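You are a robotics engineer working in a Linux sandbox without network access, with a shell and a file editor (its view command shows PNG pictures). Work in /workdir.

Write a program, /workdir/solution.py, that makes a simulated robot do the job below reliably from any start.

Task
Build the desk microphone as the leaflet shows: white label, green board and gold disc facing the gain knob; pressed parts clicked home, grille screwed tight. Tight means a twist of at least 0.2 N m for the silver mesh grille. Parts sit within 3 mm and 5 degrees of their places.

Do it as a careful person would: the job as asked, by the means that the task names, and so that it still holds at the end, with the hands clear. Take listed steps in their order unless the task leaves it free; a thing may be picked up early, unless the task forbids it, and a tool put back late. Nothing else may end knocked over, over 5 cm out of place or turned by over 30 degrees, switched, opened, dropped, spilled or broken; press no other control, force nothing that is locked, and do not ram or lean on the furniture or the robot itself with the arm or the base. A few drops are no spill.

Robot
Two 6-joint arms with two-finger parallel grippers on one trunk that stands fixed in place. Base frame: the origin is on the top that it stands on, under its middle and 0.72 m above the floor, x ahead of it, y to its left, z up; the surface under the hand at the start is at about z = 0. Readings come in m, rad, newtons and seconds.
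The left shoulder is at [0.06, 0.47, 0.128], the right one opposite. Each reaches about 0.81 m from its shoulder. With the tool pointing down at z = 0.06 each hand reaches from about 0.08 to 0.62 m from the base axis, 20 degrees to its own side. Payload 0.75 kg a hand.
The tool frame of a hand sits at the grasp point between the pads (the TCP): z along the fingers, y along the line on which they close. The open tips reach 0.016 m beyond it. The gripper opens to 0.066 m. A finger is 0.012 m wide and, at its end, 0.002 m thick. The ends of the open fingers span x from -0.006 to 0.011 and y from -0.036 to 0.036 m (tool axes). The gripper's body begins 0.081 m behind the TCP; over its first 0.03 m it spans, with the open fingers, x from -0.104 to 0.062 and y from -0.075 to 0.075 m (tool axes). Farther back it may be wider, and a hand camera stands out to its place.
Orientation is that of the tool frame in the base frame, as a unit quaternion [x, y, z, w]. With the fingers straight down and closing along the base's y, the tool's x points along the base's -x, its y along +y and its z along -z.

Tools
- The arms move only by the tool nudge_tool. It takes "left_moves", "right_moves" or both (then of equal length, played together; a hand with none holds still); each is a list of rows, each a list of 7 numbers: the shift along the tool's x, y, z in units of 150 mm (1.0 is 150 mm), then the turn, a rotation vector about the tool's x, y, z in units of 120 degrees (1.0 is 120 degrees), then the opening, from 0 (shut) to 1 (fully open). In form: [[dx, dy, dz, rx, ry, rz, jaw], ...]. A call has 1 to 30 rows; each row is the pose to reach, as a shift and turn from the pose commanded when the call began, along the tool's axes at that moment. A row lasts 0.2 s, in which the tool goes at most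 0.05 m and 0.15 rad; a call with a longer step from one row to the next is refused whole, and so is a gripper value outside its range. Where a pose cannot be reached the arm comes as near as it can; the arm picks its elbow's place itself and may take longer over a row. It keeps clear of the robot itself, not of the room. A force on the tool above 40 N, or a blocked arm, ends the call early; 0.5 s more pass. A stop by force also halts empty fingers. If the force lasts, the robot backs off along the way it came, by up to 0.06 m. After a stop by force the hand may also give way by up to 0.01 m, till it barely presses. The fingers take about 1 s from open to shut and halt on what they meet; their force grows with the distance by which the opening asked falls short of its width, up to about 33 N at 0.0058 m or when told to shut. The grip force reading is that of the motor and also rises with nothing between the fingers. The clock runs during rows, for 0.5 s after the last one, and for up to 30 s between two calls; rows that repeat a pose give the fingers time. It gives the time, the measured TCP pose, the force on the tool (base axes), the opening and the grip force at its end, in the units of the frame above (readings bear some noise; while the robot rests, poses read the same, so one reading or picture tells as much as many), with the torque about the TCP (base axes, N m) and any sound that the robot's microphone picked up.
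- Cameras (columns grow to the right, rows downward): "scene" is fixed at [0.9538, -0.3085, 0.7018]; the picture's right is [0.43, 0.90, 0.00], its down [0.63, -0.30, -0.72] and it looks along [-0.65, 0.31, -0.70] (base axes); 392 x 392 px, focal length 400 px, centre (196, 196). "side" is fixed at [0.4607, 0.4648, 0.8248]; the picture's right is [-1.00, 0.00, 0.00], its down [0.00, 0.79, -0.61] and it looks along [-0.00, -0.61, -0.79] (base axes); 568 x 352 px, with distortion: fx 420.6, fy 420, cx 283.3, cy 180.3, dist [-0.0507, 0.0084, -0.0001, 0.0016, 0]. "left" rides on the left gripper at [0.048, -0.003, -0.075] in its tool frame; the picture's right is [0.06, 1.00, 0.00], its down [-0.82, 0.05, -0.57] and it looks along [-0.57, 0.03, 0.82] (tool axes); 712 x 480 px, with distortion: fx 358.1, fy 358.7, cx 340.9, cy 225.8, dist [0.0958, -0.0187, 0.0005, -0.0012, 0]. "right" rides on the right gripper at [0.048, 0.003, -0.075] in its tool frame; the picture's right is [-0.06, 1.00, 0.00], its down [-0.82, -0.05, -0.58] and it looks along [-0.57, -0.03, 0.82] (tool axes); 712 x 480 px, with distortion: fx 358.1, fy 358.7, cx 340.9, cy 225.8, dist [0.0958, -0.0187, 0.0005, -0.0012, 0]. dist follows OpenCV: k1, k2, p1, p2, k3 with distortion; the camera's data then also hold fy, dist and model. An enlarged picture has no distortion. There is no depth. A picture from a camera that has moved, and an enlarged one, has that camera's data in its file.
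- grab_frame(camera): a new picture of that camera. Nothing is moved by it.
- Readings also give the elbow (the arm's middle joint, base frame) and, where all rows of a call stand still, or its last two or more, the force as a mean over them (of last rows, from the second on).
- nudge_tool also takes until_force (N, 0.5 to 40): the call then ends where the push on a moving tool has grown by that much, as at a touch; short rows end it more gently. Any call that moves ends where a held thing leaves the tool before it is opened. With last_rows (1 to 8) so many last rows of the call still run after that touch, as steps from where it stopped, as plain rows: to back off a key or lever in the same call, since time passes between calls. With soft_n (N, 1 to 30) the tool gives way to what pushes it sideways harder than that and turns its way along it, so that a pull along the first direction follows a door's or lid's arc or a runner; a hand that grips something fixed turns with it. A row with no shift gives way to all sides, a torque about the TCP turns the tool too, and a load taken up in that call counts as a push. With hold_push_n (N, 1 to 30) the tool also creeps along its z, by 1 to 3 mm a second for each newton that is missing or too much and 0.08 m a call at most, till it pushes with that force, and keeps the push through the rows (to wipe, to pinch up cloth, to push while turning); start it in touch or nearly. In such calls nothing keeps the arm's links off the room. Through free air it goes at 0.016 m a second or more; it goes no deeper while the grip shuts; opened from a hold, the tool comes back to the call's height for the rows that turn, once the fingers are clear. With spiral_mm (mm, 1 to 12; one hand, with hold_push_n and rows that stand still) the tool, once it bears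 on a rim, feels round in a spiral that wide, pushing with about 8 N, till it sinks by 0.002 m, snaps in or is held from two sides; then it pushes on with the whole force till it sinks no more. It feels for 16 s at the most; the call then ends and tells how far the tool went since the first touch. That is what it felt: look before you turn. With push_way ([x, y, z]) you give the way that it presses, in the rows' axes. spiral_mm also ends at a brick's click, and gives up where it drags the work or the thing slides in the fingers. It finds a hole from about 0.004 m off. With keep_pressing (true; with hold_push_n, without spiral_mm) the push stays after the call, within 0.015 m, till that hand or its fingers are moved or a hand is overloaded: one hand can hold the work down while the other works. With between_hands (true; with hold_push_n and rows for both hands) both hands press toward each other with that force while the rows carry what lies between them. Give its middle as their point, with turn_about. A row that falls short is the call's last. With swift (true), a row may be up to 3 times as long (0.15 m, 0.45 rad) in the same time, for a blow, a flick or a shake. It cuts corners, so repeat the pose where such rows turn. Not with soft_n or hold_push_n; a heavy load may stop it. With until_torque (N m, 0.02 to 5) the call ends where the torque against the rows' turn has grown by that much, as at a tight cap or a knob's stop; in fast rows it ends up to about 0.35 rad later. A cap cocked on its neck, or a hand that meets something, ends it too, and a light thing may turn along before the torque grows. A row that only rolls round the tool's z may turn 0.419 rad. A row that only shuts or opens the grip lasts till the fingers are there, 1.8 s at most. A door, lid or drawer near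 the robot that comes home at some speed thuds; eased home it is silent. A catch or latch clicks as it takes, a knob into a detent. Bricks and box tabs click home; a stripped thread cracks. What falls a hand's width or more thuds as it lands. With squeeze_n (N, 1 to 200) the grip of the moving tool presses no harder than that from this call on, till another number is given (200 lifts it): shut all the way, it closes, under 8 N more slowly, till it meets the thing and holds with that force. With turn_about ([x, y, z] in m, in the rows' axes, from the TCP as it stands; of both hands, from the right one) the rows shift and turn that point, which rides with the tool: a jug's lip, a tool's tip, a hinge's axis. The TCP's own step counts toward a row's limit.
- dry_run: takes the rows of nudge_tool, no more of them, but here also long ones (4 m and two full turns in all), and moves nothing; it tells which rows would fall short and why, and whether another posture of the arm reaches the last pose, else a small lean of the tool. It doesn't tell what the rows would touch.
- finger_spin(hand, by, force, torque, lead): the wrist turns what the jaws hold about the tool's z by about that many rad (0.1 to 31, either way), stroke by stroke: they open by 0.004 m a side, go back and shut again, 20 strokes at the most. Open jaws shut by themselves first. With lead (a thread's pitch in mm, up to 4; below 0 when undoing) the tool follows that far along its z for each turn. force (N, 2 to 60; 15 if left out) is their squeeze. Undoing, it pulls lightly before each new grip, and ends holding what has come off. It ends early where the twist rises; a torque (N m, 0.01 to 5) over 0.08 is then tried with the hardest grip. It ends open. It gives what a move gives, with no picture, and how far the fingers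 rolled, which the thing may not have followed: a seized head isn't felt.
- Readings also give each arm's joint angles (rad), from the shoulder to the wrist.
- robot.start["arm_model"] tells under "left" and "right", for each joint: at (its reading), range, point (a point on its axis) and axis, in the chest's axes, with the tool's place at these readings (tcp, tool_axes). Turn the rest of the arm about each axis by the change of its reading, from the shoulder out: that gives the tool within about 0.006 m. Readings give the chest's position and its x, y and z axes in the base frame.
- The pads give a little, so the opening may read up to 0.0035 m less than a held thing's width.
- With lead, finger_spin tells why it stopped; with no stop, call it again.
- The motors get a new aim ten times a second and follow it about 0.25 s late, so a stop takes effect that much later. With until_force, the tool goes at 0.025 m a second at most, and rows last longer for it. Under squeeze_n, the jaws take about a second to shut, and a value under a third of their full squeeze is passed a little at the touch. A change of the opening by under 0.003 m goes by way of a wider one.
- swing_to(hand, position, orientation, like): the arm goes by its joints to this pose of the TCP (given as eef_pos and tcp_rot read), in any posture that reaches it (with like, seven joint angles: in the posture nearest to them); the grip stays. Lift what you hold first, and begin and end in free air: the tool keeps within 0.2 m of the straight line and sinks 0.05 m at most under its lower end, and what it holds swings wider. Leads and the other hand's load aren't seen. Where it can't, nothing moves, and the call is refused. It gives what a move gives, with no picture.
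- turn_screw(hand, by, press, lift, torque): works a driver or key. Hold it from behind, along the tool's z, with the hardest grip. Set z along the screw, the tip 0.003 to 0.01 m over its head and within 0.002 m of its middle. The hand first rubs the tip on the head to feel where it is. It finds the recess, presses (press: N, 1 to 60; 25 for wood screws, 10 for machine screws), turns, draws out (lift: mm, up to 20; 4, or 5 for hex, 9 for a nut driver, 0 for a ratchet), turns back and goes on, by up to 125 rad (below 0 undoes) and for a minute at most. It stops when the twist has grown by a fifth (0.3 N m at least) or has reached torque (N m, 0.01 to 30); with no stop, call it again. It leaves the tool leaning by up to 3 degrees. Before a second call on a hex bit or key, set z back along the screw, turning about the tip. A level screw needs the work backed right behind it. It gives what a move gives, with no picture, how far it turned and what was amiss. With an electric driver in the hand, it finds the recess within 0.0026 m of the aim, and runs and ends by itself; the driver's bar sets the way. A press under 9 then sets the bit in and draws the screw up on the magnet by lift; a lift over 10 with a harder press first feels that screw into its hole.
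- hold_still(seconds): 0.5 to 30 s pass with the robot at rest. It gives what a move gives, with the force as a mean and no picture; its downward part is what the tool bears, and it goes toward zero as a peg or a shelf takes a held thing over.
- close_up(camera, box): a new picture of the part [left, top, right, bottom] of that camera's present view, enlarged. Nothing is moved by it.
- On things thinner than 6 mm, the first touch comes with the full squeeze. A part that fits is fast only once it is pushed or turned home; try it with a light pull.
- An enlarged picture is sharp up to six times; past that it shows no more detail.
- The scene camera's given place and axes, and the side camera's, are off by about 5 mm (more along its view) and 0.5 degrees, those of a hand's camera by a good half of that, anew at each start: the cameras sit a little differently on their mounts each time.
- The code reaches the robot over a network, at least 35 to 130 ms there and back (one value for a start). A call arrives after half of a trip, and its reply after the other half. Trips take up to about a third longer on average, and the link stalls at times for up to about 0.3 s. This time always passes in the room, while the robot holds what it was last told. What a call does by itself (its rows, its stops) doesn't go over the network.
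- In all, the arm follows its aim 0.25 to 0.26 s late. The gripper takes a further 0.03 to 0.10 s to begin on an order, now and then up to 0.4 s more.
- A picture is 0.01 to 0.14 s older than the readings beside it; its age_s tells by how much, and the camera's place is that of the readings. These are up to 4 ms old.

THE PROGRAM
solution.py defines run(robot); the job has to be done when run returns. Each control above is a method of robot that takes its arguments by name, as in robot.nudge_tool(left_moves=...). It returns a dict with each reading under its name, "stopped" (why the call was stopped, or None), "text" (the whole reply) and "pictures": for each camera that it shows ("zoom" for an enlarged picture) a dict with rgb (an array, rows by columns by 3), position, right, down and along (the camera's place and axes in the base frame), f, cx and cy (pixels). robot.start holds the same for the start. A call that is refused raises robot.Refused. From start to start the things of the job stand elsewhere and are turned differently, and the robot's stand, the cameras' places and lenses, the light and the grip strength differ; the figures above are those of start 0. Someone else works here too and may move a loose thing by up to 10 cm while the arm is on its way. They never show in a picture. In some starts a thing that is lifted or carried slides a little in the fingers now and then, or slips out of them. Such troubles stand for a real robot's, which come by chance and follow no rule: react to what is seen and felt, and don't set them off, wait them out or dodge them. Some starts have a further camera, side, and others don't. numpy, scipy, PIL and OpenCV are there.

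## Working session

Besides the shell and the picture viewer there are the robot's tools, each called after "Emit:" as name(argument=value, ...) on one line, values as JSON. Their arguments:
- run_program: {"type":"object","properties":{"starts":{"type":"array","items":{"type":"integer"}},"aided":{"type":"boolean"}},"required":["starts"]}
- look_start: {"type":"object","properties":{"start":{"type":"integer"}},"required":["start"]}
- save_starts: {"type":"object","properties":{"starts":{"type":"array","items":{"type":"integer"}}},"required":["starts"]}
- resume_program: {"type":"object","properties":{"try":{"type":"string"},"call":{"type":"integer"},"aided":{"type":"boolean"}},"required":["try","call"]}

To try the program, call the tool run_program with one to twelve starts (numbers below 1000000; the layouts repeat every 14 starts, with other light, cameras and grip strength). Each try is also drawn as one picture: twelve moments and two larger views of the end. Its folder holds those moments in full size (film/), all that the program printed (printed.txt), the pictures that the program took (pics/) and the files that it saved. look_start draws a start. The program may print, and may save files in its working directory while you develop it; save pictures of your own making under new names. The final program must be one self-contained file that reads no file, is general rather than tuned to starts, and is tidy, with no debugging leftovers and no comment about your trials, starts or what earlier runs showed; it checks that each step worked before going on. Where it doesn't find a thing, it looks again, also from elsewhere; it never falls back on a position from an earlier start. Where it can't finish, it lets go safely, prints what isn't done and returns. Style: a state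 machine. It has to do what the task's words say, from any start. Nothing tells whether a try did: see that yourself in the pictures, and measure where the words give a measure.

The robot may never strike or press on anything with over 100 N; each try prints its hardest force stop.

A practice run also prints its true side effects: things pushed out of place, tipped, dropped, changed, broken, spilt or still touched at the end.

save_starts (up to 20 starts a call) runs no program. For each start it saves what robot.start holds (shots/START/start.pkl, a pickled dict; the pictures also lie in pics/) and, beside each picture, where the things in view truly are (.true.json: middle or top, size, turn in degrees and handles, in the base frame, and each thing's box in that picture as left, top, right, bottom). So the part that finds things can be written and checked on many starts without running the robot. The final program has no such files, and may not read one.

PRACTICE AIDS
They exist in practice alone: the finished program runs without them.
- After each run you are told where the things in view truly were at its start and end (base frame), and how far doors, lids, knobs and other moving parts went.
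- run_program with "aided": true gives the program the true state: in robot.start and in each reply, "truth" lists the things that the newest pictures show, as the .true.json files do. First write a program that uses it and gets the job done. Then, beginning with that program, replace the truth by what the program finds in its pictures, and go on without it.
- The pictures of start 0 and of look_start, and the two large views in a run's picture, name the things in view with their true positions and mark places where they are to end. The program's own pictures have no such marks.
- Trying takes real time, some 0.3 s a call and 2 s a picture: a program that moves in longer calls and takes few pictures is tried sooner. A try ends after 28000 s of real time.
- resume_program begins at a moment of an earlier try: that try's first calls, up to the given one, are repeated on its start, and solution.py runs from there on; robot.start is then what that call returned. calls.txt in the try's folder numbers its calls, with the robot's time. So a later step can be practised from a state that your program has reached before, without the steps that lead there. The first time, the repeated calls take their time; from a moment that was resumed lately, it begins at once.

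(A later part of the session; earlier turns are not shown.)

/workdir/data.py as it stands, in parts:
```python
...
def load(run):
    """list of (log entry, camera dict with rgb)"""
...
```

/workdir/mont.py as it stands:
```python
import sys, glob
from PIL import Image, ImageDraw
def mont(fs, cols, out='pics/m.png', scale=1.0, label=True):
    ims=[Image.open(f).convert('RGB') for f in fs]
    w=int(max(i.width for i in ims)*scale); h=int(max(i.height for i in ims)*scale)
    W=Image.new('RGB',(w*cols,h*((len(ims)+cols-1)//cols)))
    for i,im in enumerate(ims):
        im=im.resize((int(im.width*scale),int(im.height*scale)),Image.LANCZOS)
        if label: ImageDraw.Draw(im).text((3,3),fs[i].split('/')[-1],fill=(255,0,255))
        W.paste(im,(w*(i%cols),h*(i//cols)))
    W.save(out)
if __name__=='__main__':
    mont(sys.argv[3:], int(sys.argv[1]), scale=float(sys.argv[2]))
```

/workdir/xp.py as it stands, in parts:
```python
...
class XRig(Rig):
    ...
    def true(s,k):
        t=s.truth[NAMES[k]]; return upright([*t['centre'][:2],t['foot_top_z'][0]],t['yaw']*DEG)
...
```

```bash
cd /workdir && cut -c1-175 $(ls -d runs/*|tail -1)/printed.txt | sed 's/ sd .*//'
```

```text
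right mount -0.1 1.0 1.1 -0.0 0.2 -0.1 0.82
5 see stand sup 0.77 n 356 1.0 1.0 -2.9 -0.1 -1.0 -1.3
9 see knob sup 0.48 n 223 -0.0 -1.2 2.1 -0.3 -0.2 0.2
12 see knob sup 0.49 n 236 0.0 0.2 -0.2 0.3 -0.3 0.0
    trim 2.2 2.2 -0.0 0.3 -0.0 -0.0 -> 0.3 0.3 -0.0 -0.1 0.1 0.1 calls 4 True height 22.8
    lower: left 2.4 [-1.9 -2.4  1.9] 
    lower: left -0.5 [-2.2 -2.1  2.2] 
  at 1.2 -0.2 -0.5 0.1 -0.5 -0.3
19 see knob sup 0.53 n 254 0.1 -0.3 0.1 0.6 -0.8 0.1
  grip 0.0169 28.1 
22 held knob sup 0.59 n 215 -3.2 -0.3 1.7 -0.3 -0.9 0.1 w 0.0169
24 both knob sup 0.61/140 0.61/196 dH 0.1 0.0 -0.2 -0.0 0.1 0.0 dS -1.5 0.0 -0.6 0.4 -0.2 -0.5 REL -0.4 -0.4 30.4 -0.3 1.1 0.0
26 both knob sup 0.59/139 0.59/119 dH -0.0 -0.0 0.0 0.1 0.0 -0.0 dS -0.1 -0.0 -0.1 0.1 0.2 -0.3 REL 0.2 0.2 13.8 -0.2 -0.7 0.0
    trim 0.7 1.0 -0.0 0.3 0.2 0.0 -> 0.0 -0.2 -0.0 -0.0 0.1 0.2 calls 4 True height 7.3
31 both knob sup 0.58/140 0.59/129 dH -0.0 0.0 0.0 -0.1 -0.0 0.0 dS 0.1 -0.2 0.4 -0.1 0.2 0.1 REL 0.7 0.9 13.8 0.0 -1.0 0.0
    trim 0.9 0.0 -0.0 -0.1 0.2 0.0 -> 0.2 0.4 -0.0 -0.0 0.2 -0.2 calls 6 False height 6.3
    lower: left 2.7 [-2.5 -6.7  0.9] 
    lower: left 1.1 [0.1 0.5 3. ] 
    lower: left -1.0 [-3.1 -4.6  1.8] 
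41 entry knob sup 0.58/139 0.67/80 dH 0.1 -0.0 -0.1 0.0 0.1 -0.0 dS 0.2 0.6 -0.8 -0.5 0.1 -0.1 REL -2.0 -0.5 7.9 -0.2 -0.6 0.0
  F [-3.2 -4.3  3. ] 
43 down knob sup 0.61/139 0.67/78 dH 0.1 -0.0 -0.2 -0.0 0.1 0.0 dS 0.2 0.2 -0.2 -0.2 0.0 -0.0 REL -1.8 -0.6 7.5 -0.2 -0.6 0.0
  F [-0.4  0.6  3.9] 
45 down knob sup 0.60/139 0.68/76 dH -0.0 0.0 0.0 -0.0 -0.0 0.0 dS 0.0 -0.0 -0.0 -0.0 0.0 -0.0 REL -1.7 -0.5 5.9 -0.2 -0.5 0.0
46 press 6 moved 0.9 0.3 -1.3 0.2 -0.0 -0.1 F [4.1 7.9 2. ] w 0.0169 
47 pushed knob sup 0.59/139 0.69/76 dH -0.1 -0.0 0.1 0.0 -0.1 -0.0 dS 0.1 -0.0 0.1 0.0 0.0 -0.0 REL -1.6 -0.5 4.5 -0.2 -0.6 0.0
    knob [0.303, -0.042, 0.035] yaw 52.0 tilt 1 z [0.028, 0.042] stand [0.274, -0.014, 0.037] yaw 48.0 tilt 0 z [0.007, 0.067]
48 press 10 moved 0.7 0.1 -1.0 0.0 -0.1 0.1 F [3.1 7.3 5.8] w 0.0169 
49 pushed knob sup 0.58/139 0.68/76 dH 0.0 0.0 -0.0 -0.0 -0.0 0.0 dS -0.1 -0.3 -0.1 -0.0 0.0 0.0 REL -1.7 -0.5 3.5 -0.3 -0.7 0.0
    knob [0.303, -0.042, 0.034] yaw 52.0 tilt 1 z [0.027, 0.041] stand [0.274, -0.014, 0.037] yaw 47.0 tilt 0 z [0.007, 0.067]
50 press 14 moved 0.6 0.2 -2.0 -0.0 0.0 0.0 F [3.4 5.5 5.3] w 0.0169 heard: snap
51 pushed knob sup 0.59/139 0.68/77 dH -0.3 -0.0 0.1 -0.0 -1.1 0.0 dS 0.0 -0.2 0.3 -0.0 0.1 0.0 REL -1.2 -0.3 1.2 0.2 -1.6 0.0
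    knob [0.303, -0.042, 0.032] yaw 53.0 tilt 0 z [0.025, 0.039] stand [0.274, -0.014, 0.037] yaw 47.0 tilt 0 z [0.007, 0.067]
52 press 0 moved 0.6 0.2 -0.5 0.1 0.2 -0.2 F [ 3.6  6.5 -1.8] w 0.0169 

56 see stand sup 0.65 n 525 -0.3 -0.3 0.1 0.4 -0.7 -0.6
    knob [0.303, -0.042, 0.032] yaw 52.0 tilt 0 z [0.025, 0.039] stand [0.274, -0.015, 0.037] yaw 47.0 tilt 0 z [0.007, 0.067]
60 see mount sup 0.66 n 723 -1.2 -1.1 -0.8 -0.1 -0.1 -0.7
63 see mount sup 0.62 n 1015 0.4 -0.2 -0.1 -0.1 -0.1 -0.2
    trim 1.5 -1.0 -0.0 0.1 0.3 -0.2 -> -0.5 -1.1 -0.0 -0.1 -0.2 -0.1 calls 6 False height 27.3
    lower: left 4.0 [-0.4 -3.   1.9] 
    lower: left 0.3 [-0.2 -1.3  3.4] 
  at 0.7 1.3 0.3 0.1 0.1 0.1
72 see mount sup 0.63 n 860 0.2 0.1 0.1 -0.2 -0.2 0.5
  grip 0.0551 27.5 
75 held mount sup 0.64 n 915 -0.6 -0.1 0.3 0.0 0.0 -0.1 w 0.0551
77 both mount sup 0.63/929 0.68/116 dH -0.0 0.1 2.6 -0.9 -1.8 -0.5 dS -1.5 1.0 -0.7 0.0 -0.4 0.1 REL -1.7 -5.2 31.1 1.6 -0.2 0.7
79 both mount sup 0.63/945 0.71/122 dH -0.0 -0.0 0.0 -0.0 -0.0 -0.0 dS -0.1 0.2 -0.0 -0.1 0.0 -0.0 REL -1.4 0.9 16.5 0.1 -0.5 0.3
    trim 2.0 1.1 -0.0 0.3 -0.1 -0.3 -> 0.1 0.4 -0.0 0.2 0.2 -0.4 calls 2 True height 6.3
82 both mount sup 0.62/945 0.74/120 dH -0.0 -0.0 0.0 -0.0 -0.0 -0.0 dS -0.0 0.4 0.1 -0.2 0.0 -0.0 REL -1.1 -0.0 16.4 -0.1 -0.7 0.4
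    trim 1.1 1.5 -0.0 0.2 0.2 -0.4 -> 0.3 -0.4 -0.0 -0.2 0.5 -0.3 calls 3 True height 6.1
    lower: left 3.1 [-0.6 -2.6  2. ] 
    lower: left -1.6 [-4.1 -7.3 -0.6] 
88 entry mount sup 0.63/945 0.77/131 dH 0.0 0.0 -0.0 -0.0 0.0 -0.0 dS -0.0 -0.3 0.1 0.0 -0.1 0.0 REL -2.1 0.4 9.6 -0.5 0.0 0.6
  F [ 0.  -0.4  4.1] 
90 down mount sup 0.63/945 0.75/134 dH 0.0 0.0 -0.0 -0.0 0.0 0.0 dS -0.0 -0.2 -0.1 0.1 0.0 0.0 REL -1.0 0.4 9.3 -0.6 -0.0 0.5
  F [-1.4 -3.8  1.6] 
92 down mount sup 0.63/945 0.69/142 dH 0.0 -0.0 -0.0 0.0 0.0 -0.0 dS 0.2 -0.1 0.1 0.1 0.1 -1.0 REL -0.6 -0.9 4.3 -1.0 0.4 1.4
93 press 6 moved 0.9 0.5 -1.2 0.1 -0.0 -0.0 F [1.1 1.2 2.3] w 0.0551 
94 pushed mount sup 0.63/945 0.68/147 dH -0.0 -0.0 0.0 0.0 -0.0 -0.0 dS -0.0 -0.4 -0.1 0.2 0.1 0.7 REL -0.5 -0.6 3.2 -1.3 0.5 0.6
    mount [0.273, -0.015, 0.075] yaw 47.0 tilt 1 z [0.059, 0.092] stand [0.274, -0.015, 0.037] yaw 47.0 tilt 0 z [0.007, 0.067]
95 press 10 moved 0.9 0.6 -1.3 0.0 -0.2 -0.0 F [3.4 5.9 8.3] w 0.0551 
96 pushed mount sup 0.64/945 0.69/151 dH -0.0 -0.0 0.0 -0.0 -0.0 -0.0 dS 0.2 -0.9 0.2 0.3 0.1 0.6 REL -0.2 -0.1 1.9 -1.8 0.5 -0.0
    mount [0.273, -0.015, 0.074] yaw 47.0 tilt 1 z [0.057, 0.091] stand [0.274, -0.015, 0.037] yaw 47.0 tilt 0 z [0.007, 0.067]
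97 press 14 moved 0.8 1.2 -1.0 0.3 0.1 -0.3 F [ 2.2  1.8 13.4] w 0.0551 heard: snap
98 pushed mount sup 0.63/945 0.68/155 dH -0.1 0.1 -0.0 -0.2 -0.3 0.1 dS 0.0 -0.5 -0.1 0.2 0.0 0.6 REL 0.3 0.5 1.0 -1.6 0.6 -0.8
    mount [0.273, -0.015, 0.073] yaw 47.0 tilt 1 z [0.057, 0.09] stand [0.274, -0.015, 0.037] yaw 47.0 tilt 0 z [0.007, 0.067]
99 press 0 moved 0.8 1.0 -0.1 0.1 -0.1 -0.1 F [4.6 7.  1.6] w 0.0551 

103 see stand sup 0.60 n 640 -0.4 -0.4 1.3 -1.2 -0.1 -0.5
    mount [0.273, -0.015, 0.073] yaw 47.0 tilt 0 z [0.057, 0.089] stand [0.273, -0.015, 0.037] yaw 47.0 tilt 0 z [0.007, 0.067]
107 see chassis sup 0.44 n 313 -0.1 1.7 -8.0 -1.3 0.4 -0.5
110 see chassis sup 0.32 n 541 -0.1 0.2 2.0 0.2 -0.0 -0.8
    trim 1.1 1.2 0.0 -0.3 0.3 -0.3 -> 0.0 -0.5 0.0 -0.7 0.2 0.2 calls 6 False height 29.0
    lower: left 1.9 [-2.4 -1.7  2.9] 
    lower: left 0.8 [ 1.1 -1.5  0.3] 
    lower: left -0.2 [-0.4 -2.2 -0.8] 
  at -0.5 -0.4 -0.2 0.5 -0.1 0.0
120 see chassis sup 0.36 n 627 0.1 0.6 0.2 0.4 -0.0 -0.4
  grip 0.0389 28.1 
123 held chassis sup 0.35 n 608 2.6 -1.6 -2.7 0.0 2.5 -1.6 w 0.0389
125 both chassis sup 0.35/617 0.00/0 dH 0.1 0.0 -0.4 -0.3 0.0 -0.3 dS 0.0 0.0 0.0 0.0 0.0 0.0 REL -2.8 -2.5 27.7 -0.1 1.0 -0.1
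127 both chassis sup 0.35/619 0.00/0 dH 0.1 -0.0 -0.5 -0.1 -0.0 -0.2 dS 0.0 0.0 0.0 0.0 0.0 0.0 REL -1.7 1.0 14.6 0.2 -0.3 0.3
    trim 2.1 0.9 0.0 0.2 -0.2 -0.3 -> 1.7 -0.8 0.0 -0.2 -0.5 -0.0 calls 6 False height 5.5
134 both chassis sup 0.35/618 0.00/0 dH 0.0 0.0 -0.1 -0.0 0.0 -0.0 dS 0.0 0.0 0.0 0.0 0.0 0.0 REL -1.1 1.9 15.0 0.5 -0.4 0.2
    trim 2.4 -0.1 0.0 -0.0 -0.4 -0.2 -> -0.5 0.3 0.0 -0.0 0.0 -0.1 calls 6 False height 4.2
    lower: left 1.3 [-1.8 -1.1  0.3] 
    lower: left -1.0 [-1.5 -0.6  1.5] 
143 entry chassis sup 0.34/623 0.00/0 dH 0.0 0.0 -0.2 -0.1 -0.0 -0.1 dS 0.0 0.0 0.0 0.0 0.0 0.0 REL -0.1 -0.6 9.7 -0.1 -0.2 0.2
  F [-1.3 -3.7  1.9] 
145 down chassis sup 0.34/618 0.00/0 dH -0.0 0.0 0.2 0.1 0.0 0.1 dS 0.0 0.0 0.0 0.0 0.0 0.0 REL -0.6 -0.4 7.1 -0.4 0.1 0.1
  F [-1.9 -2.8 -0.2] 
147 down chassis sup 0.34/618 0.00/0 dH 0.0 0.0 0.2 -0.0 0.0 0.0 dS 0.0 0.0 0.0 0.0 0.0 0.0 REL -1.4 0.0 4.4 -0.8 0.4 0.1
148 press 6 moved 0.6 -1.6 -4.0 -0.6 -0.2 0.3 F [-0.6 -1.4  1.2] w 0.0389 
149 pushed chassis sup 0.34/628 0.00/0 dH -2.2 0.0 1.8 0.2 -1.8 0.3 dS 0.0 0.0 0.0 0.0 0.0 0.0 REL -0.9 0.6 0.4 -0.4 -0.8 0.2
    chassis [0.273, -0.017, 0.128] yaw 46.0 tilt 2 z [0.077, 0.178] stand [0.273, -0.015, 0.037] yaw 47.0 tilt 0 z [0.007, 0.067]
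150 press 10 moved 0.6 0.4 -1.2 0.0 0.0 -0.1 F [-0.3 -0.8  5.7] w 0.0389 heard: snap
151 pushed chassis sup 0.39/651 0.00/0 dH -3.9 -0.0 3.4 1.2 -2.6 1.8 dS 0.0 0.0 0.0 0.0 0.0 0.0 REL 3.0 3.3 -1.3 0.9 -2.8 -2.1
    chassis [0.273, -0.017, 0.126] yaw 46.0 tilt 3 z [0.076, 0.177] stand [0.273, -0.015, 0.037] yaw 47.0 tilt 0 z [0.007, 0.067]
152 press 0 moved 0.7 0.6 0.0 0.0 0.0 -0.1 F [2.5 2.5 0.9] w 0.0389 

156 see stand sup 0.44 n 244 0.4 2.1 -2.9 -0.8 -0.2 -0.4
    chassis [0.273, -0.015, 0.126] yaw 46.0 tilt 0 z [0.077, 0.175] stand [0.273, -0.015, 0.037] yaw 47.0 tilt 0 z [0.007, 0.067]
160 see tube sup 0.51 n 363 2.7 2.5 4.1 0.5 -0.4 0.0
163 see tube sup 0.47 n 505 0.2 0.6 -0.2 1.2 -0.6 -0.0
    trim 1.8 0.0 0.0 0.3 -0.0 -0.4 -> 0.1 -0.1 0.0 0.1 -0.3 0.4 calls 2 True height 26.8
    lower: left 3.2 [-1.2 -1.1  0.7] 
    lower: left 0.3 [ 0.5 -0.4  4.5] 
  at 0.0 0.4 0.3 0.1 0.2 -0.1
168 see tube sup 0.52 n 472 0.3 -0.5 0.1 0.4 -0.2 -0.0
  grip 0.0457 28.1 
171 held tube sup 0.56 n 478 -1.0 1.4 0.5 -0.3 -0.3 0.1 w 0.0457
173 both tube sup 0.52/487 0.00/0 dH 0.1 -0.0 -0.1 0.0 0.1 -0.0 dS 0.0 0.0 0.0 0.0 0.0 0.0 REL -2.1 -0.5 90.2 -0.6 0.5 0.0
175 both tube sup 0.53/488 0.00/0 dH -0.0 -0.0 0.0 0.0 -0.0 -0.0 dS 0.0 0.0 0.0 0.0 0.0 0.0 REL -1.2 0.9 72.3 0.0 -0.8 0.0
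    trim 1.3 -0.2 0.0 -0.0 0.2 -0.0 -> -0.9 1.4 0.0 0.3 0.6 -0.1 calls 6 False height 4.9
182 both tube sup 0.52/489 0.00/0 dH -0.0 -0.0 0.0 0.0 -0.0 -0.0 dS 0.0 0.0 0.0 0.0 0.0 0.0 REL -1.7 -1.1 71.6 -0.6 -0.7 0.0
    trim 0.1 1.6 0.0 0.4 0.7 -0.0 -> 0.1 0.5 0.0 -0.0 0.1 0.0 calls 1 True height 5.0
    lower: left 0.9 [-2.4 -4.2  0.4] 
    lower: left -0.5 [-2.3 -4.8 -0.8] 
186 entry tube sup 0.51/488 0.00/0 dH 0.0 0.0 0.0 -0.0 0.0 0.0 dS 0.0 0.0 0.0 0.0 0.0 0.0 REL -1.9 0.4 66.5 -0.1 0.1 0.0
  F [0.  0.2 3.4] 
188 down tube sup 0.51/488 0.00/0 dH -0.0 0.0 -0.0 -0.0 -0.0 0.0 dS 0.0 0.0 0.0 0.0 0.0 0.0 REL -0.9 0.4 66.1 -0.0 -0.0 0.0
  F [-0.4 -2.2  0.9] 
190 down tube sup 0.51/488 0.00/0 dH -0.0 -0.0 0.0 0.0 -0.0 -0.0 dS 0.0 0.0 0.0 0.0 0.0 0.0 REL -0.6 1.4 64.2 -0.1 0.1 0.0
  F [-1.9 -0.9 -1.8] 
192 slide tube sup 0.48/488 0.00/0 dH -0.3 -0.0 0.3 0.0 -0.9 -0.0 dS 0.0 0.0 0.0 0.0 0.0 0.0 REL -0.3 2.3 49.4 0.4 -0.9 0.0
  F [ 0.   1.5 -1. ] 
194 slide tube sup 0.53/486 0.15/130 dH 0.1 0.0 -0.2 -0.0 0.6 0.0 dS -2.4 -4.3 0.3 0.4 -0.6 0.0 REL 4.4 3.1 35.0 -0.0 0.9 0.0
  F [1.8 4.1 2.1] 
196 slide tube sup 0.49/486 0.35/117 dH -2.5 0.3 2.5 -0.4 -4.7 0.3 dS -1.3 1.0 -0.5 -2.8 1.1 -0.3 REL 6.0 2.4 27.4 3.4 -8.3 0.0
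  F [ 2.1  3.1 -1.1] 
198 slide tube sup 0.47/491 0.32/290 dH -0.7 -0.0 -0.4 0.1 -1.0 -0.0 dS 0.2 0.3 -1.0 -0.7 0.3 -0.1 REL 1.0 0.5 14.6 0.5 -1.7 0.0
  F [-1.2 -3.8  0. ] 
200 slide tube sup 0.39/490 0.26/289 dH -0.3 0.2 0.2 -0.2 -0.3 0.1 dS 0.4 1.0 -1.2 0.6 -0.2 0.1 REL -0.3 -0.5 4.5 0.0 0.4 -0.0
201 press 6 moved 0.6 -1.0 -1.2 -0.1 0.1 -0.3 F [1.4 3.5 9.1] w 0.0457 
202 pushed tube sup 0.38/491 0.30/353 dH -1.4 0.1 0.7 -0.1 -2.4 0.1 dS 0.6 1.8 -0.4 0.4 0.3 -0.3 REL -1.9 -1.6 3.9 0.3 -1.5 0.0
    tube [0.273, -0.019, 0.129] yaw 51.0 tilt 1 z [0.104, 0.155] stand [0.273, -0.016, 0.037] yaw 47.0 tilt 0 z [0.007, 0.067]
203 press 10 moved 0.6 -0.2 -0.5 0.1 0.1 -0.4 F [-0.2  1.2  9.2] w 0.0457 
204 pushed tube sup 0.38/489 0.31/371 dH -0.7 0.1 0.2 -0.1 -1.1 0.1 dS -0.1 0.2 -0.1 0.3 -0.1 -0.2 REL -1.8 -1.6 3.7 0.7 -2.1 0.0
    tube [0.273, -0.019, 0.129] yaw 51.0 tilt 0 z [0.104, 0.154] stand [0.273, -0.016, 0.037] yaw 47.0 tilt 0 z [0.007, 0.067]
205 press 14 moved 0.7 0.3 -0.2 0.2 0.1 -0.4 F [ 3.5  8.9 15.4] w 0.0457 
206 pushed tube sup 0.39/488 0.45/382 dH -0.1 0.0 0.0 -0.0 -0.2 0.0 dS -0.1 -0.3 3.2 1.6 -0.9 0.3 REL -1.4 -1.4 0.7 0.3 -0.5 0.0
    tube [0.273, -0.019, 0.129] yaw 51.0 tilt 1 z [0.104, 0.154] stand [0.273, -0.016, 0.037] yaw 47.0 tilt 0 z [0.007, 0.067]
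207 press 18 moved 0.7 0.2 -0.4 0.2 0.2 -0.3 F [ 1.4  2.1 14.9] w 0.0457 
208 pushed tube sup 0.40/482 0.46/395 dH -0.1 -0.0 0.9 0.0 -0.5 -0.0 dS -0.3 -0.4 -0.3 0.3 -0.1 0.2 REL -0.8 -1.2 0.1 0.5 -0.7 0.0
    tube [0.273, -0.019, 0.129] yaw 50.0 tilt 1 z [0.103, 0.154] stand [0.273, -0.016, 0.037] yaw 47.0 tilt 0 z [0.007, 0.067]
209 press 23 moved 0.0 -0.3 -3.9 -0.2 0.5 -0.2 F [ 2.2  8.1 17.8] w 0.0461 
210 pushed tube sup 0.43/520 0.49/470 dH -3.5 -0.6 -0.2 0.7 -2.4 -0.2 dS -0.0 0.1 -0.1 0.0 0.0 -0.0 REL 1.0 -0.1 -3.8 0.7 -2.5 0.0
    tube [0.273, -0.018, 0.125] yaw 52.0 tilt 3 z [0.099, 0.151] stand [0.273, -0.016, 0.037] yaw 47.0 tilt 0 z [0.007, 0.067]
211 press 28 moved 1.1 0.5 -0.9 0.2 -0.1 -0.1 F [ 5.  12.  27.8] w 0.0454 
212 pushed tube sup 0.42/485 0.48/466 dH 0.5 0.1 -0.3 -0.0 1.0 -0.0 dS -0.1 -0.3 -0.1 -0.0 -0.0 0.0 REL 1.0 -0.0 -4.1 0.3 -1.6 0.0
    tube [0.273, -0.018, 0.125] yaw 52.0 tilt 2 z [0.099, 0.15] stand [0.273, -0.016, 0.037] yaw 47.0 tilt 0 z [0.007, 0.067]
213 press 0 moved 0.8 0.4 -0.4 0.1 0.1 -0.1 F [ 0.3  2.  -1.2] w 0.0454 

217 see stand sup 0.39 n 621 1.7 1.5 -2.1 -0.0 -0.1 -0.9
    tube [0.273, -0.017, 0.124] yaw 52.0 tilt 0 z [0.099, 0.149] stand [0.273, -0.017, 0.037] yaw 47.0 tilt 0 z [0.007, 0.067]
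left mount 1.4 1.1 1.6 -0.2 0.3 -0.1 0.72
222 see stand sup 0.11 n 380 -17.3 -38.1 32.1 -6.5 0.9 -2.5
226 see ring sup 0.04 n 469 -16.0 -16.8 2.4 0.0 0.7 0.1
229 see ring sup 0.06 n 622 6.2 -6.4 7.2 -0.4 -0.3 -0.5
    trim 5.3 -4.5 0.0 0.6 0.7 0.1 -> -0.0 0.5 0.0 -0.2 0.7 0.7 calls 6 False height 24.5
    lower: left 0.6 [-4.3  6.3  2.1] 
  at 0.2 -0.1 0.5 0.3 -0.9 -0.7
237 see ring sup 0.12 n 628 -3.3 -5.9 5.5 0.6 0.3 -0.2
  grip 0.0 20.2 
240 held ring sup 0.12 n 365 3.3 -5.9 -3.1 1.1 5.7 1.9 w 0.0
242 both ring sup 0.04/263 0.05/367 dH -0.1 -0.8 -0.6 0.2 0.4 -0.0 dS 12.5 1.6 1.7 0.4 -0.1 -0.1 REL -11.8 11.1 39.7 0.5 0.1 -0.0
244 both ring sup 0.03/285 0.04/333 dH 1.0 -0.1 0.3 -0.2 -0.5 0.5 dS 0.6 -0.1 0.5 0.1 -0.1 -0.1 REL -0.5 0.9 24.5 -1.6 0.4 0.0
    trim 0.8 0.5 0.0 0.6 0.6 0.0 -> 0.3 0.2 0.0 0.0 0.3 0.0 calls 3 True height 11.3
248 both ring sup 0.03/303 0.04/339 dH 0.6 -0.7 0.2 0.1 -0.3 0.2 dS 0.2 0.0 0.2 0.1 -0.2 -0.0 REL -0.8 1.4 27.4 -1.5 0.4 0.0
    trim 1.3 0.7 0.0 0.3 0.4 0.0 -> -1.1 -0.3 0.0 0.5 0.3 -0.2 calls 6 False height 11.3
    lower: left 5.6 [-0.7  0.5  2.7] 
    lower: left 3.9 [ 0.5 -1.   3.2] 
    lower: left -0.8 [-1.6  4.6 -0.3] 
258 entry ring sup 0.07/332 0.05/268 dH 1.9 0.3 0.3 1.5 -2.0 2.1 dS -0.2 -0.8 0.1 0.1 -0.1 0.1 REL 1.4 -0.8 15.3 -3.0 0.8 0.0
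  F [-2.1  7.1  0.5] 
260 down ring sup 0.07/329 0.06/247 dH -0.0 0.3 -1.0 2.3 1.5 -1.1 dS -2.5 0.5 -1.1 0.2 -0.3 0.1 REL 3.2 -2.2 12.2 -0.2 3.0 0.0
  F [-2.8  7.8 -1.3] 
262 down ring sup 0.07/316 0.05/291 dH -0.3 0.8 -0.5 1.2 1.0 -0.8 dS -0.7 1.3 -1.4 -0.2 -0.1 -0.0 REL 3.8 -3.6 8.9 1.9 3.9 -0.0
  F [-2.   6.3 -0.9] 
264 slide ring sup 0.09/318 0.05/250 dH 0.4 1.4 -0.0 -1.4 0.7 1.6 dS -0.6 -1.0 -0.7 0.1 -0.0 0.0 REL 1.9 0.3 5.6 0.2 -2.3 0.0
265 press 6 moved 0.5 1.7 -3.8 0.6 0.2 0.3 F [0.3 0.2 4.1] w 0.0 
266 pushed ring sup 0.11/349 0.06/152 dH 1.6 0.7 0.8 -0.6 -1.8 2.3 dS -1.9 -2.1 0.6 -0.1 0.2 -0.0 REL 6.5 1.5 -0.2 -1.5 -4.3 0.0
    ring [0.427, 0.035, 0.012] yaw 48.0 tilt 0 z [0.007, 0.017] stand [0.273, -0.017, 0.037] yaw 47.0 tilt 0 z [0.007, 0.067]
267 press 10 moved -0.3 3.1 -10.2 1.4 0.6 0.2 F [-0.6  0.8  3.1] w 0.0 
268 pushed ring sup 0.09/366 0.07/280 dH 0.6 -1.1 -0.0 -0.3 -0.3 0.5 dS -1.1 -1.4 -0.0 -0.1 0.4 0.0 REL 8.7 4.5 -10.5 -0.8 -5.9 0.0
    ring [0.427, 0.035, 0.012] yaw 48.0 tilt 0 z [0.007, 0.017] stand [0.273, -0.017, 0.037] yaw 47.0 tilt 0 z [0.007, 0.067]
269 press 14 moved -0.5 2.8 -9.2 1.4 0.4 -0.2 F [-1.4  3.4  6. ] w 0.0 
270 pushed ring sup 0.07/367 0.12/309 dH 0.4 0.1 0.0 -0.9 0.4 0.9 dS -2.7 -1.6 -0.9 -0.0 -0.6 -0.0 REL 13.1 6.3 -18.9 1.0 -7.7 0.0
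    ring [0.427, 0.035, 0.012] yaw 48.0 tilt 0 z [0.007, 0.017] stand [0.273, -0.017, 0.037] yaw 47.0 tilt 0 z [0.007, 0.067]
271 press 18 moved -0.1 0.4 -0.4 0.4 -0.2 -1.0 F [-1.2  3.5 14.8] w 0.0 
272 pushed ring sup 0.07/356 0.12/295 dH 0.0 0.1 0.1 -0.4 -0.1 0.2 dS -0.4 0.0 -0.3 0.3 -0.0 0.0 REL 13.5 6.1 -19.2 0.7 -8.5 0.0
    ring [0.427, 0.035, 0.012] yaw 48.0 tilt 0 z [0.007, 0.017] stand [0.273, -0.017, 0.037] yaw 47.0 tilt 0 z [0.007, 0.067]
273 press 23 moved -0.0 0.6 -0.2 0.4 -0.3 -0.6 F [-0.4 -3.6 21.8] w 0.0 
274 pushed ring sup 0.08/353 0.13/294 dH 0.6 1.2 -0.1 -0.4 1.9 0.7 dS -0.5 0.1 0.0 0.1 -0.1 0.0 REL 14.9 5.9 -19.5 2.4 -10.1 0.0
    ring [0.427, 0.035, 0.012] yaw 48.0 tilt 0 z [0.007, 0.017] stand [0.273, -0.016, 0.037] yaw 47.0 tilt 0 z [0.007, 0.067]
275 press 28 moved -0.4 1.0 -0.6 0.7 -0.6 -1.4 F [-1.3  4.  24.3] w 0.0 
276 pushed ring sup 0.07/357 0.13/291 dH 0.3 -0.5 -0.3 0.1 0.2 0.3 dS -0.7 0.2 -0.2 0.3 -0.0 0.0 REL 15.0 6.3 -19.6 2.1 -10.9 0.0
    ring [0.427, 0.035, 0.012] yaw 48.0 tilt 0 z [0.007, 0.017] stand [0.273, -0.016, 0.037] yaw 47.0 tilt 0 z [0.007, 0.067]
277 press 0 moved -0.4 0.8 0.2 0.2 0.1 -0.1 F [-0.7  1.6 -1.4] w 0.0 

281 see stand sup 0.07 n 495 4.4 -7.0 5.9 -0.6 -0.9 0.3
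    ring [0.427, 0.035, 0.012] yaw 48.0 tilt 0 z [0.007, 0.017] stand [0.273, -0.016, 0.037] yaw 47.0 tilt 0 z [0.007, 0.067]
285 see capsule sup 0.07 n 152 4.8 9.6 -0.0 0.3 -0.2 -0.1
288 see capsule sup 0.02 n 353 0.4 -7.3 2.0 -0.3 -0.1 -0.2
    trim 1.1 -4.6 -0.0 0.6 -0.1 0.4 -> -0.7 -0.7 -0.0 -0.7 0.4 0.1 calls 6 False height 36.8
    lower: left 3.8 [-0.1  1.   2.6] 
    lower: left -0.8 [-1.5  2.3  2.6] 
  at -0.4 -0.9 -0.8 0.3 -0.3 -0.4
297 see capsule sup 0.06 n 312 0.8 -3.5 3.1 -0.4 -0.5 -0.2
  grip 0.0 21.0 
300 held capsule sup 0.05 n 98 -9.4 0.2 0.2 0.4 -3.5 -2.3 w 0.0
302 both capsule sup 0.09/67 0.04/374 dH -1.0 0.2 0.1 -0.0 -0.6 -0.4 dS 3.4 -4.4 3.2 -0.7 -0.4 0.3 REL 0.4 4.1 32.2 -0.3 -0.4 -0.2
304 both capsule sup 0.10/86 0.03/369 dH 2.0 0.2 0.7 -0.0 0.9 -0.4 dS -0.3 0.2 0.1 -0.0 0.0 0.0 REL 0.9 1.5 14.4 0.4 0.3 0.6
    trim 0.3 -1.1 0.0 -0.8 -0.8 -0.6 -> -0.1 0.2 0.0 0.4 -0.2 -0.0 calls 2 True height 1.5
307 both capsule sup 0.09/73 0.04/379 dH -1.3 -0.7 -0.9 0.5 -0.5 -0.1 dS -0.2 -0.1 0.0 0.0 -0.0 0.0 REL -0.7 -1.3 9.8 -0.7 1.0 -0.1
    trim -0.5 1.6 0.0 1.0 -0.3 0.1 -> -0.3 -0.6 0.0 -0.4 0.3 -0.5 calls 6 False height 9.1
    lower: left 3.8 [-1.4  1.6  2.9] 
    lower: left -3.3 [-3.5 11.8 -4.9] 
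316 entry capsule sup 0.22/104 0.04/384 dH 4.5 -0.4 0.1 0.5 5.6 -0.7 dS -0.3 -0.8 -0.1 0.1 0.2 -0.0 REL 1.1 5.0 2.8 5.7 -0.4 1.3
  F [-1.8  9.  -3.1] 
318 down capsule sup 0.25/95 0.03/407 dH -1.7 0.4 0.2 -0.4 -2.3 -0.4 dS 0.9 0.5 0.6 0.3 -0.1 -0.0 REL -0.0 3.9 -0.4 3.7 -0.4 1.3
  F [-0.8  6.5 -1.7] 
320 down capsule sup 0.25/87 0.03/416 dH -0.7 1.6 0.1 -1.9 -1.4 -0.7 dS 0.8 -1.3 1.6 0.1 0.2 -0.0 REL 1.9 4.2 -3.8 2.1 -1.7 2.7
321 press 6 moved -2.1 1.1 -5.1 0.7 0.4 -0.4 F [ 0.7 -2.1  4.2] w 0.0 
322 pushed capsule sup 0.30/69 0.04/449 dH -3.2 0.3 0.3 -0.4 -3.9 -0.4 dS 0.7 0.5 0.2 0.3 -0.3 -0.0 REL 0.0 3.4 -8.1 -1.1 -1.5 2.7
    capsule [0.353, 0.102, 0.027] yaw 48.0 tilt 0 z [0.007, 0.047] stand [0.273, -0.016, 0.037] yaw 47.0 tilt 0 z [0.007, 0.067]
323 press 10 moved -2.4 2.2 -9.7 1.1 0.8 0.1 F [0.7 1.1 2.3] w 0.0 
324 pushed capsule sup 0.38/54 0.05/325 dH -5.3 1.2 -0.2 -1.3 -6.3 -0.4 dS 0.2 0.4 0.7 0.2 -0.0 0.0 REL 0.2 1.5 -16.2 -6.3 -2.3 3.3
    capsule [0.353, 0.102, 0.027] yaw 48.0 tilt 0 z [0.007, 0.047] stand [0.273, -0.016, 0.037] yaw 47.0 tilt 0 z [0.007, 0.067]
325 press 14 moved -4.7 3.7 -16.3 2.0 1.5 -0.1 F [-0.1  0.7  1.6] w 0.0 
326 pushed capsule sup 0.42/62 0.10/167 dH -0.7 -0.5 0.1 0.9 -0.7 -1.9 dS 1.6 3.0 -0.1 0.3 0.3 0.4 REL -4.4 5.4 -33.5 -4.9 -1.4 4.3
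    capsule [0.353, 0.102, 0.027] yaw 48.0 tilt 0 z [0.007, 0.047] stand [0.273, -0.016, 0.037] yaw 47.0 tilt 0 z [0.007, 0.067]
327 press 18 moved -4.9 6.5 -20.5 2.6 1.7 0.1 F [ 0.4 -1.   3.7] w 0.0 
328 pushed capsule sup 0.07/73 0.11/211 dH 1.0 -0.4 0.8 0.4 0.7 0.8 dS -0.3 0.9 -0.8 0.3 -0.4 0.0 REL -4.4 12.9 -54.7 -1.1 -1.9 3.5
    capsule [0.353, 0.102, 0.027] yaw 48.0 tilt 0 z [0.007, 0.047] stand [0.273, -0.016, 0.037] yaw 47.0 tilt 0 z [0.007, 0.067]
329 press 23 moved -6.0 7.7 -26.5 3.4 2.0 0.3 F [ 1.4 -1.   4.4] w 0.0 
330 pushed capsule sup 0.11/46 0.05/154 dH -1.3 0.1 -0.7 0.2 -1.0 -0.7 dS -0.8 -2.5 0.5 -0.9 0.6 -0.0 REL 0.2 22.2 -81.3 1.8 -3.8 4.3
    capsule [0.353, 0.102, 0.027] yaw 48.0 tilt 0 z [0.007, 0.047] stand [0.273, -0.016, 0.037] yaw 47.0 tilt 0 z [0.007, 0.067]
331 press 28 moved -7.1 9.8 -30.1 3.7 2.3 0.2 F [-0.7 -0.2  2.9] w 0.0 
332 pushed capsule sup 0.09/47 0.05/65 dH 0.7 3.7 0.1 -4.5 0.7 1.1 dS -0.8 0.1 -1.0 -0.0 0.1 -0.0 REL 7.0 33.2 -110.5 6.0 -10.0 4.5
    capsule [0.353, 0.102, 0.027] yaw 48.0 tilt 0 z [0.007, 0.047] stand [0.273, -0.016, 0.037] yaw 47.0 tilt 0 z [0.007, 0.067]
333 press 0 moved -1.3 1.7 -1.5 0.4 0.4 -0.2 F [-1.6  7.6 -2.4] w 0.0 

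337 see stand sup 0.07 n 597 -4.6 10.0 -2.8 0.3 0.4 0.1
    capsule [0.353, 0.102, 0.027] yaw 48.0 tilt 0 z [0.007, 0.047] stand [0.273, -0.016, 0.037] yaw 47.0 tilt 0 z [0.007, 0.067]
```

```bash
cd /workdir
R=runs/015_start13; python3 mont.py 3 0.62 $R/o110_see_chassis.jpg $R/o134_both_chassis.jpg $R/o182_both_tube.jpg $R/o202_pushed_tube.jpg $R/o217_see_stand.jpg $R/o222_see_stand.jpg
```

```text
(no output)
```

View /workdir/pics/m.png

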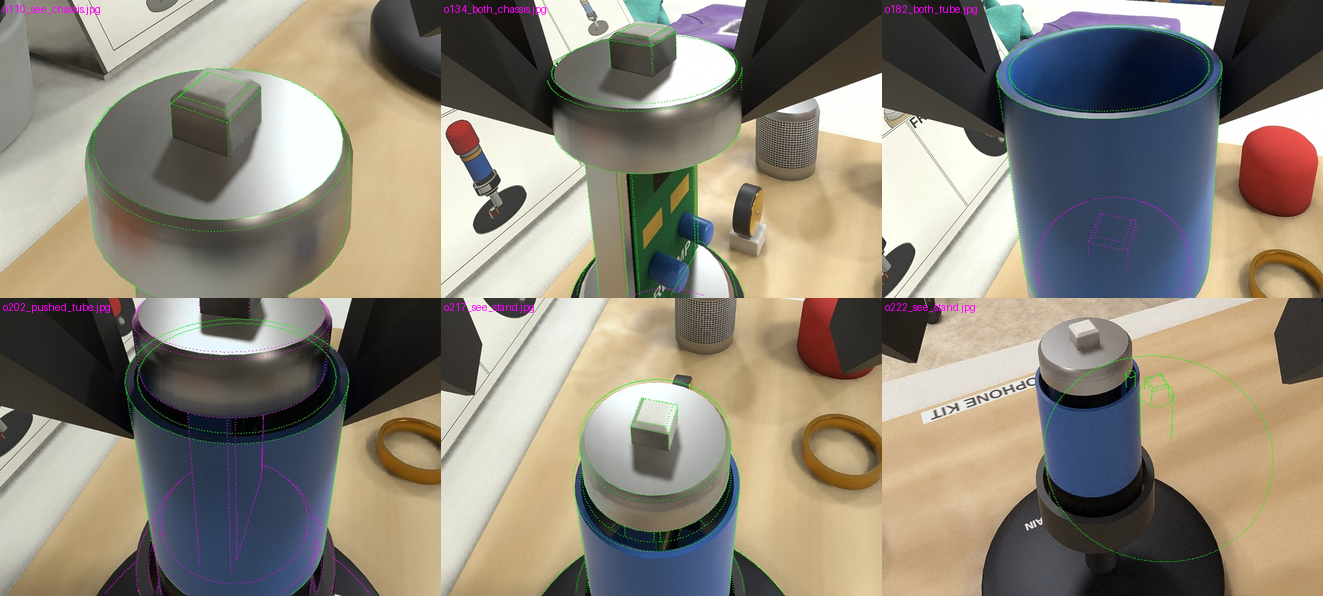

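```bash
cd /workdir && cat shapes_dev.py dimfit.py data.py; python3 - <<'EOF'
import json,glob
d=json.load(open(glob.glob('shots/13/pics/*scene.true.json')[0]))
for t in (d if isinstance(d,list) else d.get('things',d)): print({k:v for k,v in t.items() if k not in('box',)})
EOF
```

```text
from vision import *
FACE=lambda z: pose((0,0,z*MM),turn((np.pi/2,0,0)))   # local z -> -y (front)
D0=dict(
 stand=dict(R=66,h=12,c=1.0,rp=9,hp=50,pw=5,H=60,pc=1,sy=40,sr=3,sh=21),
 knob=dict(R=8.8,hs=12.8,rt=8,ht=13.7,rc=6.8,H=14),
 mount=dict(R=29,ri=25.5,z0=12,H=32,rh=16,hh=18,pw=5,ph=28,pc=1,l0=15,l1=29,la=32),
 chassis=dict(R=23,hc=26,rs=20,hs=31,fx=17,fy=4,f0=80,rf=20,f1=90.5,rt=19,f2=92,pw=5,H=98,pc=1),
 tube=dict(R=23.5,ri=21,H=50),
 ring=dict(R=24.5,ri=21.5,H=10),
 capsule=dict(bw=9,bh=10,R=15,t=5,zc=25,rg=13,tg=5.5),
 grille=dict(R=23.5,m0=11,m1=50,rt=20.5,H=57,c0=51),
 foam=dict(R=29,h1=45,r2=26,h2=52.5,r3=18,H=57),
)
class A:
    def __init__(s,d): s.__dict__.update(d)
def build(k,d):
    d=A(d)
    if k=='stand': S=[Lathe('black',[(0,0),(d.R,0),(d.R,d.h-d.c),(d.R-d.c,d.h),(0,d.h)],smooth=True),rod('black',d.rp,d.h,d.hp),peg('silver',d.pw,d.hp,d.H,d.pc),rod('silver',d.sr,d.h,d.sh,pose((0,-d.sy*MM,0)))]
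    if k=='knob': S=[Lathe('orange',[(0,0),(d.R,0),(d.R,d.hs),(d.rt,d.ht),(0,d.ht)],smooth=True),Lathe('silver',[(d.rc,d.H),(0,d.H)])]
    if k=='mount': S=[sleeve('black',d.ri,d.R,d.z0,d.H),rod('black',d.rh,0,d.hh),peg('silver',d.pw,d.hh,d.ph,d.pc),Lathe('white',[(d.R+.1,d.l0),(d.R+.1,d.l1)],arc=d.la*DEG)]
    if k=='chassis': S=[rod('black',d.R,0,d.hc),rod('silver',d.rs,d.hc,d.hs),box('silver',(-d.fx,d.fx),(-d.fy,d.fy),(d.hs,d.f0)),Lathe('silver',[(0,d.f0),(d.rf,d.f0),(d.rf,d.f1),(d.rt,d.f2),(0,d.f2)]),peg('silver',d.pw,d.f2,d.H,d.pc)]
    if k=='tube': S=[sleeve('blue',d.ri,d.R,0,d.H)]
    if k=='ring': S=[sleeve('gold',d.ri,d.R,0,d.H)]
    if k=='capsule': S=[box('white',(-d.bw,d.bw),(-d.bw,d.bw),(0,d.bh)),rod('black',d.R,-d.t,d.t,FACE(d.zc)),Lathe('gold',[(d.rg,d.tg),(0,d.tg)],FACE(d.zc))]
    if k=='grille': S=[Lathe('silver',[(0,0),(d.R,0),(d.R,d.c0),(d.rt,d.H),(0,d.H)])]
    if k=='foam': S=[Lathe('red',[(0,0),(d.R,0),(d.R,d.h1),(d.r2,d.h2),(d.r3,d.H),(0,d.H)],smooth=True)]
    if k=='board': S=[box('wood',(-300,300),(-150,150),(-7,0))]
    return placed(S,np.eye(4))
LAY=dict(stand=(0,.04),tube=(-.235,-.04),ring=(.14,-.04),foam=(.235,-.04),knob=(-.13,-.04),mount=(-.14,.06),chassis=(-.235,.06),capsule=(.14,.06),grille=(.235,.06),board=(0,0))
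def fingers(w,grow=1.5):
    out=[]
    for s in(-1,1):
        h=w/MM/2
        out.append(Block('black',[(x,s*y,z) for xs,ys,z in (((-6-grow,11+grow),(h-grow,h+3+grow),16+grow),((-25,25),(h-grow,h+55),-81)) for x in xs for y in ys]))
    return out
def tool_of(st,h): return pose(st[h+'_eef_pos'],Rotation.from_quat(st[h+'_tcp_rot']).as_matrix())
def topic(c,rgb,screen=()):
    u,_,v=np.linalg.svd(np.c_[c['right'],c['down'],c['along']]); cam=pose(c['position'],u@v)
    if 'dist' in c:
        K=np.array([[c['f'],0,c['cx']-.5],[0,c['fy'],c['cy']-.5],[0,0,1]]); K2=K.copy(); K2[1,1]=c['f']
        rgb=cv2.undistort(rgb,K,np.array(c['dist']),None,K2)
    return Picture(rgb,cam,c['f'],(c['cx']-.5,c['cy']-.5),screen)
def draw(pic,items,scale=1):
    im=cv2.resize(pic.rgb,None,fx=scale,fy=scale,interpolation=cv2.INTER_CUBIC)
    for body,T,col in items:
        o=Outline(pic,body,T,3.0/scale)
        for u in ((o.pixels+.5)*scale-.5).round().astype(int): im[u[1],u[0]]=col; im[u[1],min(u[0]+1,im.shape[1]-1)]=col
    return im
def sheet(ims,cols,out='/workdir/pics/m.png',scale=1,texts=None):
    h=max(i.shape[0] for i in ims); w=max(i.shape[1] for i in ims)
    W=np.zeros((h*((len(ims)+cols-1)//cols),w*cols,3),np.uint8)
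    for i,im in enumerate(ims):
        im=np.ascontiguousarray(im)
        if texts: cv2.putText(im,texts[i],(4,16),0,0.55,(255,0,255),2)
        W[h*(i//cols):h*(i//cols)+im.shape[0],w*(i%cols):w*(i%cols)+im.shape[1]]=im
    if scale!=1: W=cv2.resize(W,None,fx=scale,fy=scale,interpolation=cv2.INTER_AREA)
    cv2.imwrite(out,W[:,:,::-1])
from shapes_dev import *
from data import *
import pickle,sys
def allrows(pic,body,T,sp):
    b=shifted(body,T)
    return np.concatenate([moved_edges(at,s.edges(carry(inverse(at),pic.eye),sp)) for s,at in b])
def dimfit(k,d0,items,fixed,builder=build,widths=(6,5,4,3,2.5,2,1.5,1.2,1,1)):
    d=dict(d0); keys=[x for x in d if x not in fixed]
    for width in widths:
        H=np.eye(len(keys))*1e-1; g=np.zeros(len(keys)); back=[]
        body=builder(k,d); bodies=[builder(k,{**d,x:d[x]+1e-4}) for x in keys]
        for it in items:
            pic,T=it['pic'],it['T']
            o=Outline(pic,body,T); sp=5*np.linalg.norm(corners(shifted(body,T))-pic.eye,axis=1).mean()/pic.f
            base=allrows(pic,body,T,sp); Jd=[]
            for b in bodies:
                r=allrows(pic,b,T,sp)
                Jd.append(((pic.project(r[o.shown,:3])-o.pixels)*o.normals).sum(1)/1e-4 if len(r)==len(base) else np.zeros(len(o.pixels)))
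            Jd=np.array(Jd).T; pl,st=o.candidates(int(3*width)+2)
            pull=st*np.exp(-.5*(pl/width)**2); b=pull.argmax(1); i=np.arange(len(b)); w=pull[i,b]*o.weights; m=pl[i,b]
            Jp=o.jacobian; Hp=(Jp.T*w)@Jp+np.diag([1e3]*3+[30]*3); C=(Jp.T*w)@Jd; gp=Jp.T@(w*m)
            H+=(Jd.T*w)@Jd-C.T@np.linalg.solve(Hp,C); g+=Jd.T@(w*m)-C.T@np.linalg.solve(Hp,gp); back.append((Hp,C,gp))
            it['sup']=w.sum()/o.weights.sum()
        s=np.linalg.solve(H,g)
        for x,v in zip(keys,s): d[x]+=v
        for it,(Hp,C,gp) in zip(items,back): it['T']=nudged(it['T'],np.linalg.solve(Hp,gp-C@s))
    sd=dict(zip(keys,np.sqrt(np.diag(np.linalg.inv(H)))))
    print(k,'dict('+','.join('%s=%.2f'%(x,v) for x,v in d.items())+')','weak:',[x for x in keys if sd[x]>0.15],'sup',np.round([it['sup'] for it in items],2))
    return d
if __name__=='__main__':
    F=pickle.load(open('fits1.pkl','rb'))
    FIX=dict(stand=['R'],knob=['H'],mount=['R'],chassis=['H'],tube=['H'],ring=['R'],capsule=['R'],grille=['R'],foam=['R'])
    ims=[]
    for k in sys.argv[1:]:
        items=[f for f in F if f['k']==k]
        for f in items: f['pic']=topic(f['c'],rgb(f['c']),placed(fingers(0.066,3),f['tool']))
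        d=dimfit(k,D0[k],items,FIX[k])
        for f in items[1:3]:
            u=f['pic'].project(f['T'][:3,3])[0]; x=int(np.clip(u-240,0,712-480))
            ims.append(draw(f['pic'],[(build(k,d),f['T'],(0,255,0))])[::-1,x:x+480][:,::-1])
    sheet(ims,4)
import pickle, glob, json, numpy as np, cv2
def load(run):
    """list of (log entry, camera dict with rgb)"""
    log=pickle.load(open(run+'/log.pkl','rb'))
    fs=sorted(f for f in glob.glob(run+'/pics/*.png') if not f.split('/')[-1].startswith('000_'))
    es=[e for e in log if e['pics']]
    assert len(fs)==len(es),(len(fs),len(es))
    out=[]
    for e,f in zip(es,fs):
        c=dict(list(e['pics'].values())[0]); c['file']=f; out.append((e,c))
    return out
def rgb(c): return cv2.imread(c['file'])[:,:,::-1].copy()
{'name': 'microphone desk stand', 'centre': [0.274, -0.014, 0.037], 'size': [0.132, 0.132, 0.06], 'yaw': 48.0, 'tilt': 0, 'foot_top_z': [0.007, 0.067]}
{'name': 'blue body tube', 'centre': [0.174, -0.241, 0.032], 'size': [0.047, 0.047, 0.05], 'yaw': 48.0, 'tilt': 0, 'foot_top_z': [0.007, 0.057]}
{'name': 'gold trim ring', 'centre': [0.427, 0.035, 0.012], 'size': [0.049, 0.049, 0.01], 'yaw': 48.0, 'tilt': 0, 'foot_top_z': [0.007, 0.017]}
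{'name': 'red foam windscreen', 'centre': [0.492, 0.105, 0.036], 'size': [0.058, 0.058, 0.057], 'yaw': 48.0, 'tilt': 0, 'foot_top_z': [0.007, 0.064]}
{'name': 'orange gain knob', 'centre': [0.245, -0.164, 0.014], 'size': [0.018, 0.018, 0.014], 'yaw': 48.0, 'tilt': 0, 'foot_top_z': [0.007, 0.021]}
{'name': 'black shock mount', 'centre': [0.165, -0.104, 0.023], 'size': [0.058, 0.058, 0.032], 'yaw': 48.0, 'tilt': 0, 'foot_top_z': [0.007, 0.039]}
{'name': 'microphone chassis', 'centre': [0.101, -0.174, 0.056], 'size': [0.046, 0.046, 0.098], 'yaw': 48.0, 'tilt': 0, 'foot_top_z': [0.007, 0.105]}
{'name': 'gold microphone capsule', 'centre': [0.354, 0.103, 0.027], 'size': [0.03, 0.018, 0.04], 'yaw': 48.0, 'tilt': 0, 'foot_top_z': [0.007, 0.047]}
{'name': 'silver mesh grille', 'centre': [0.418, 0.173, 0.036], 'size': [0.047, 0.047, 0.057], 'yaw': 48.0, 'tilt': 0, 'foot_top_z': [0.007, 0.064]}
{'name': 'leaflet', 'centre': [0.154, 0.234, 0.133], 'size': [0.42, 0.193, 0.265], 'yaw': 47.0, 'tilt': 0, 'foot_top_z': [0.0, 0.265]}
{'name': 'microphone kit board', 'centre': [0.303, -0.041, 0.004], 'size': [0.6, 0.3, 0.007], 'yaw': 48.0, 'tilt': 0, 'foot_top_z': [0.0, 0.007]}
{'name': 'folded purple t-shirt', 'centre': [0.502, 0.461, 0.031], 'size': [0.215, 0.244, 0.021], 'yaw': 46.0, 'tilt': 0, 'foot_top_z': [0.021, 0.041]}
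{'name': 'folded purple t-shirt', 'centre': [0.503, 0.453, 0.01], 'size': [0.215, 0.244, 0.021], 'yaw': 44.0, 'tilt': 0, 'foot_top_z': [0.0, 0.021]}
```

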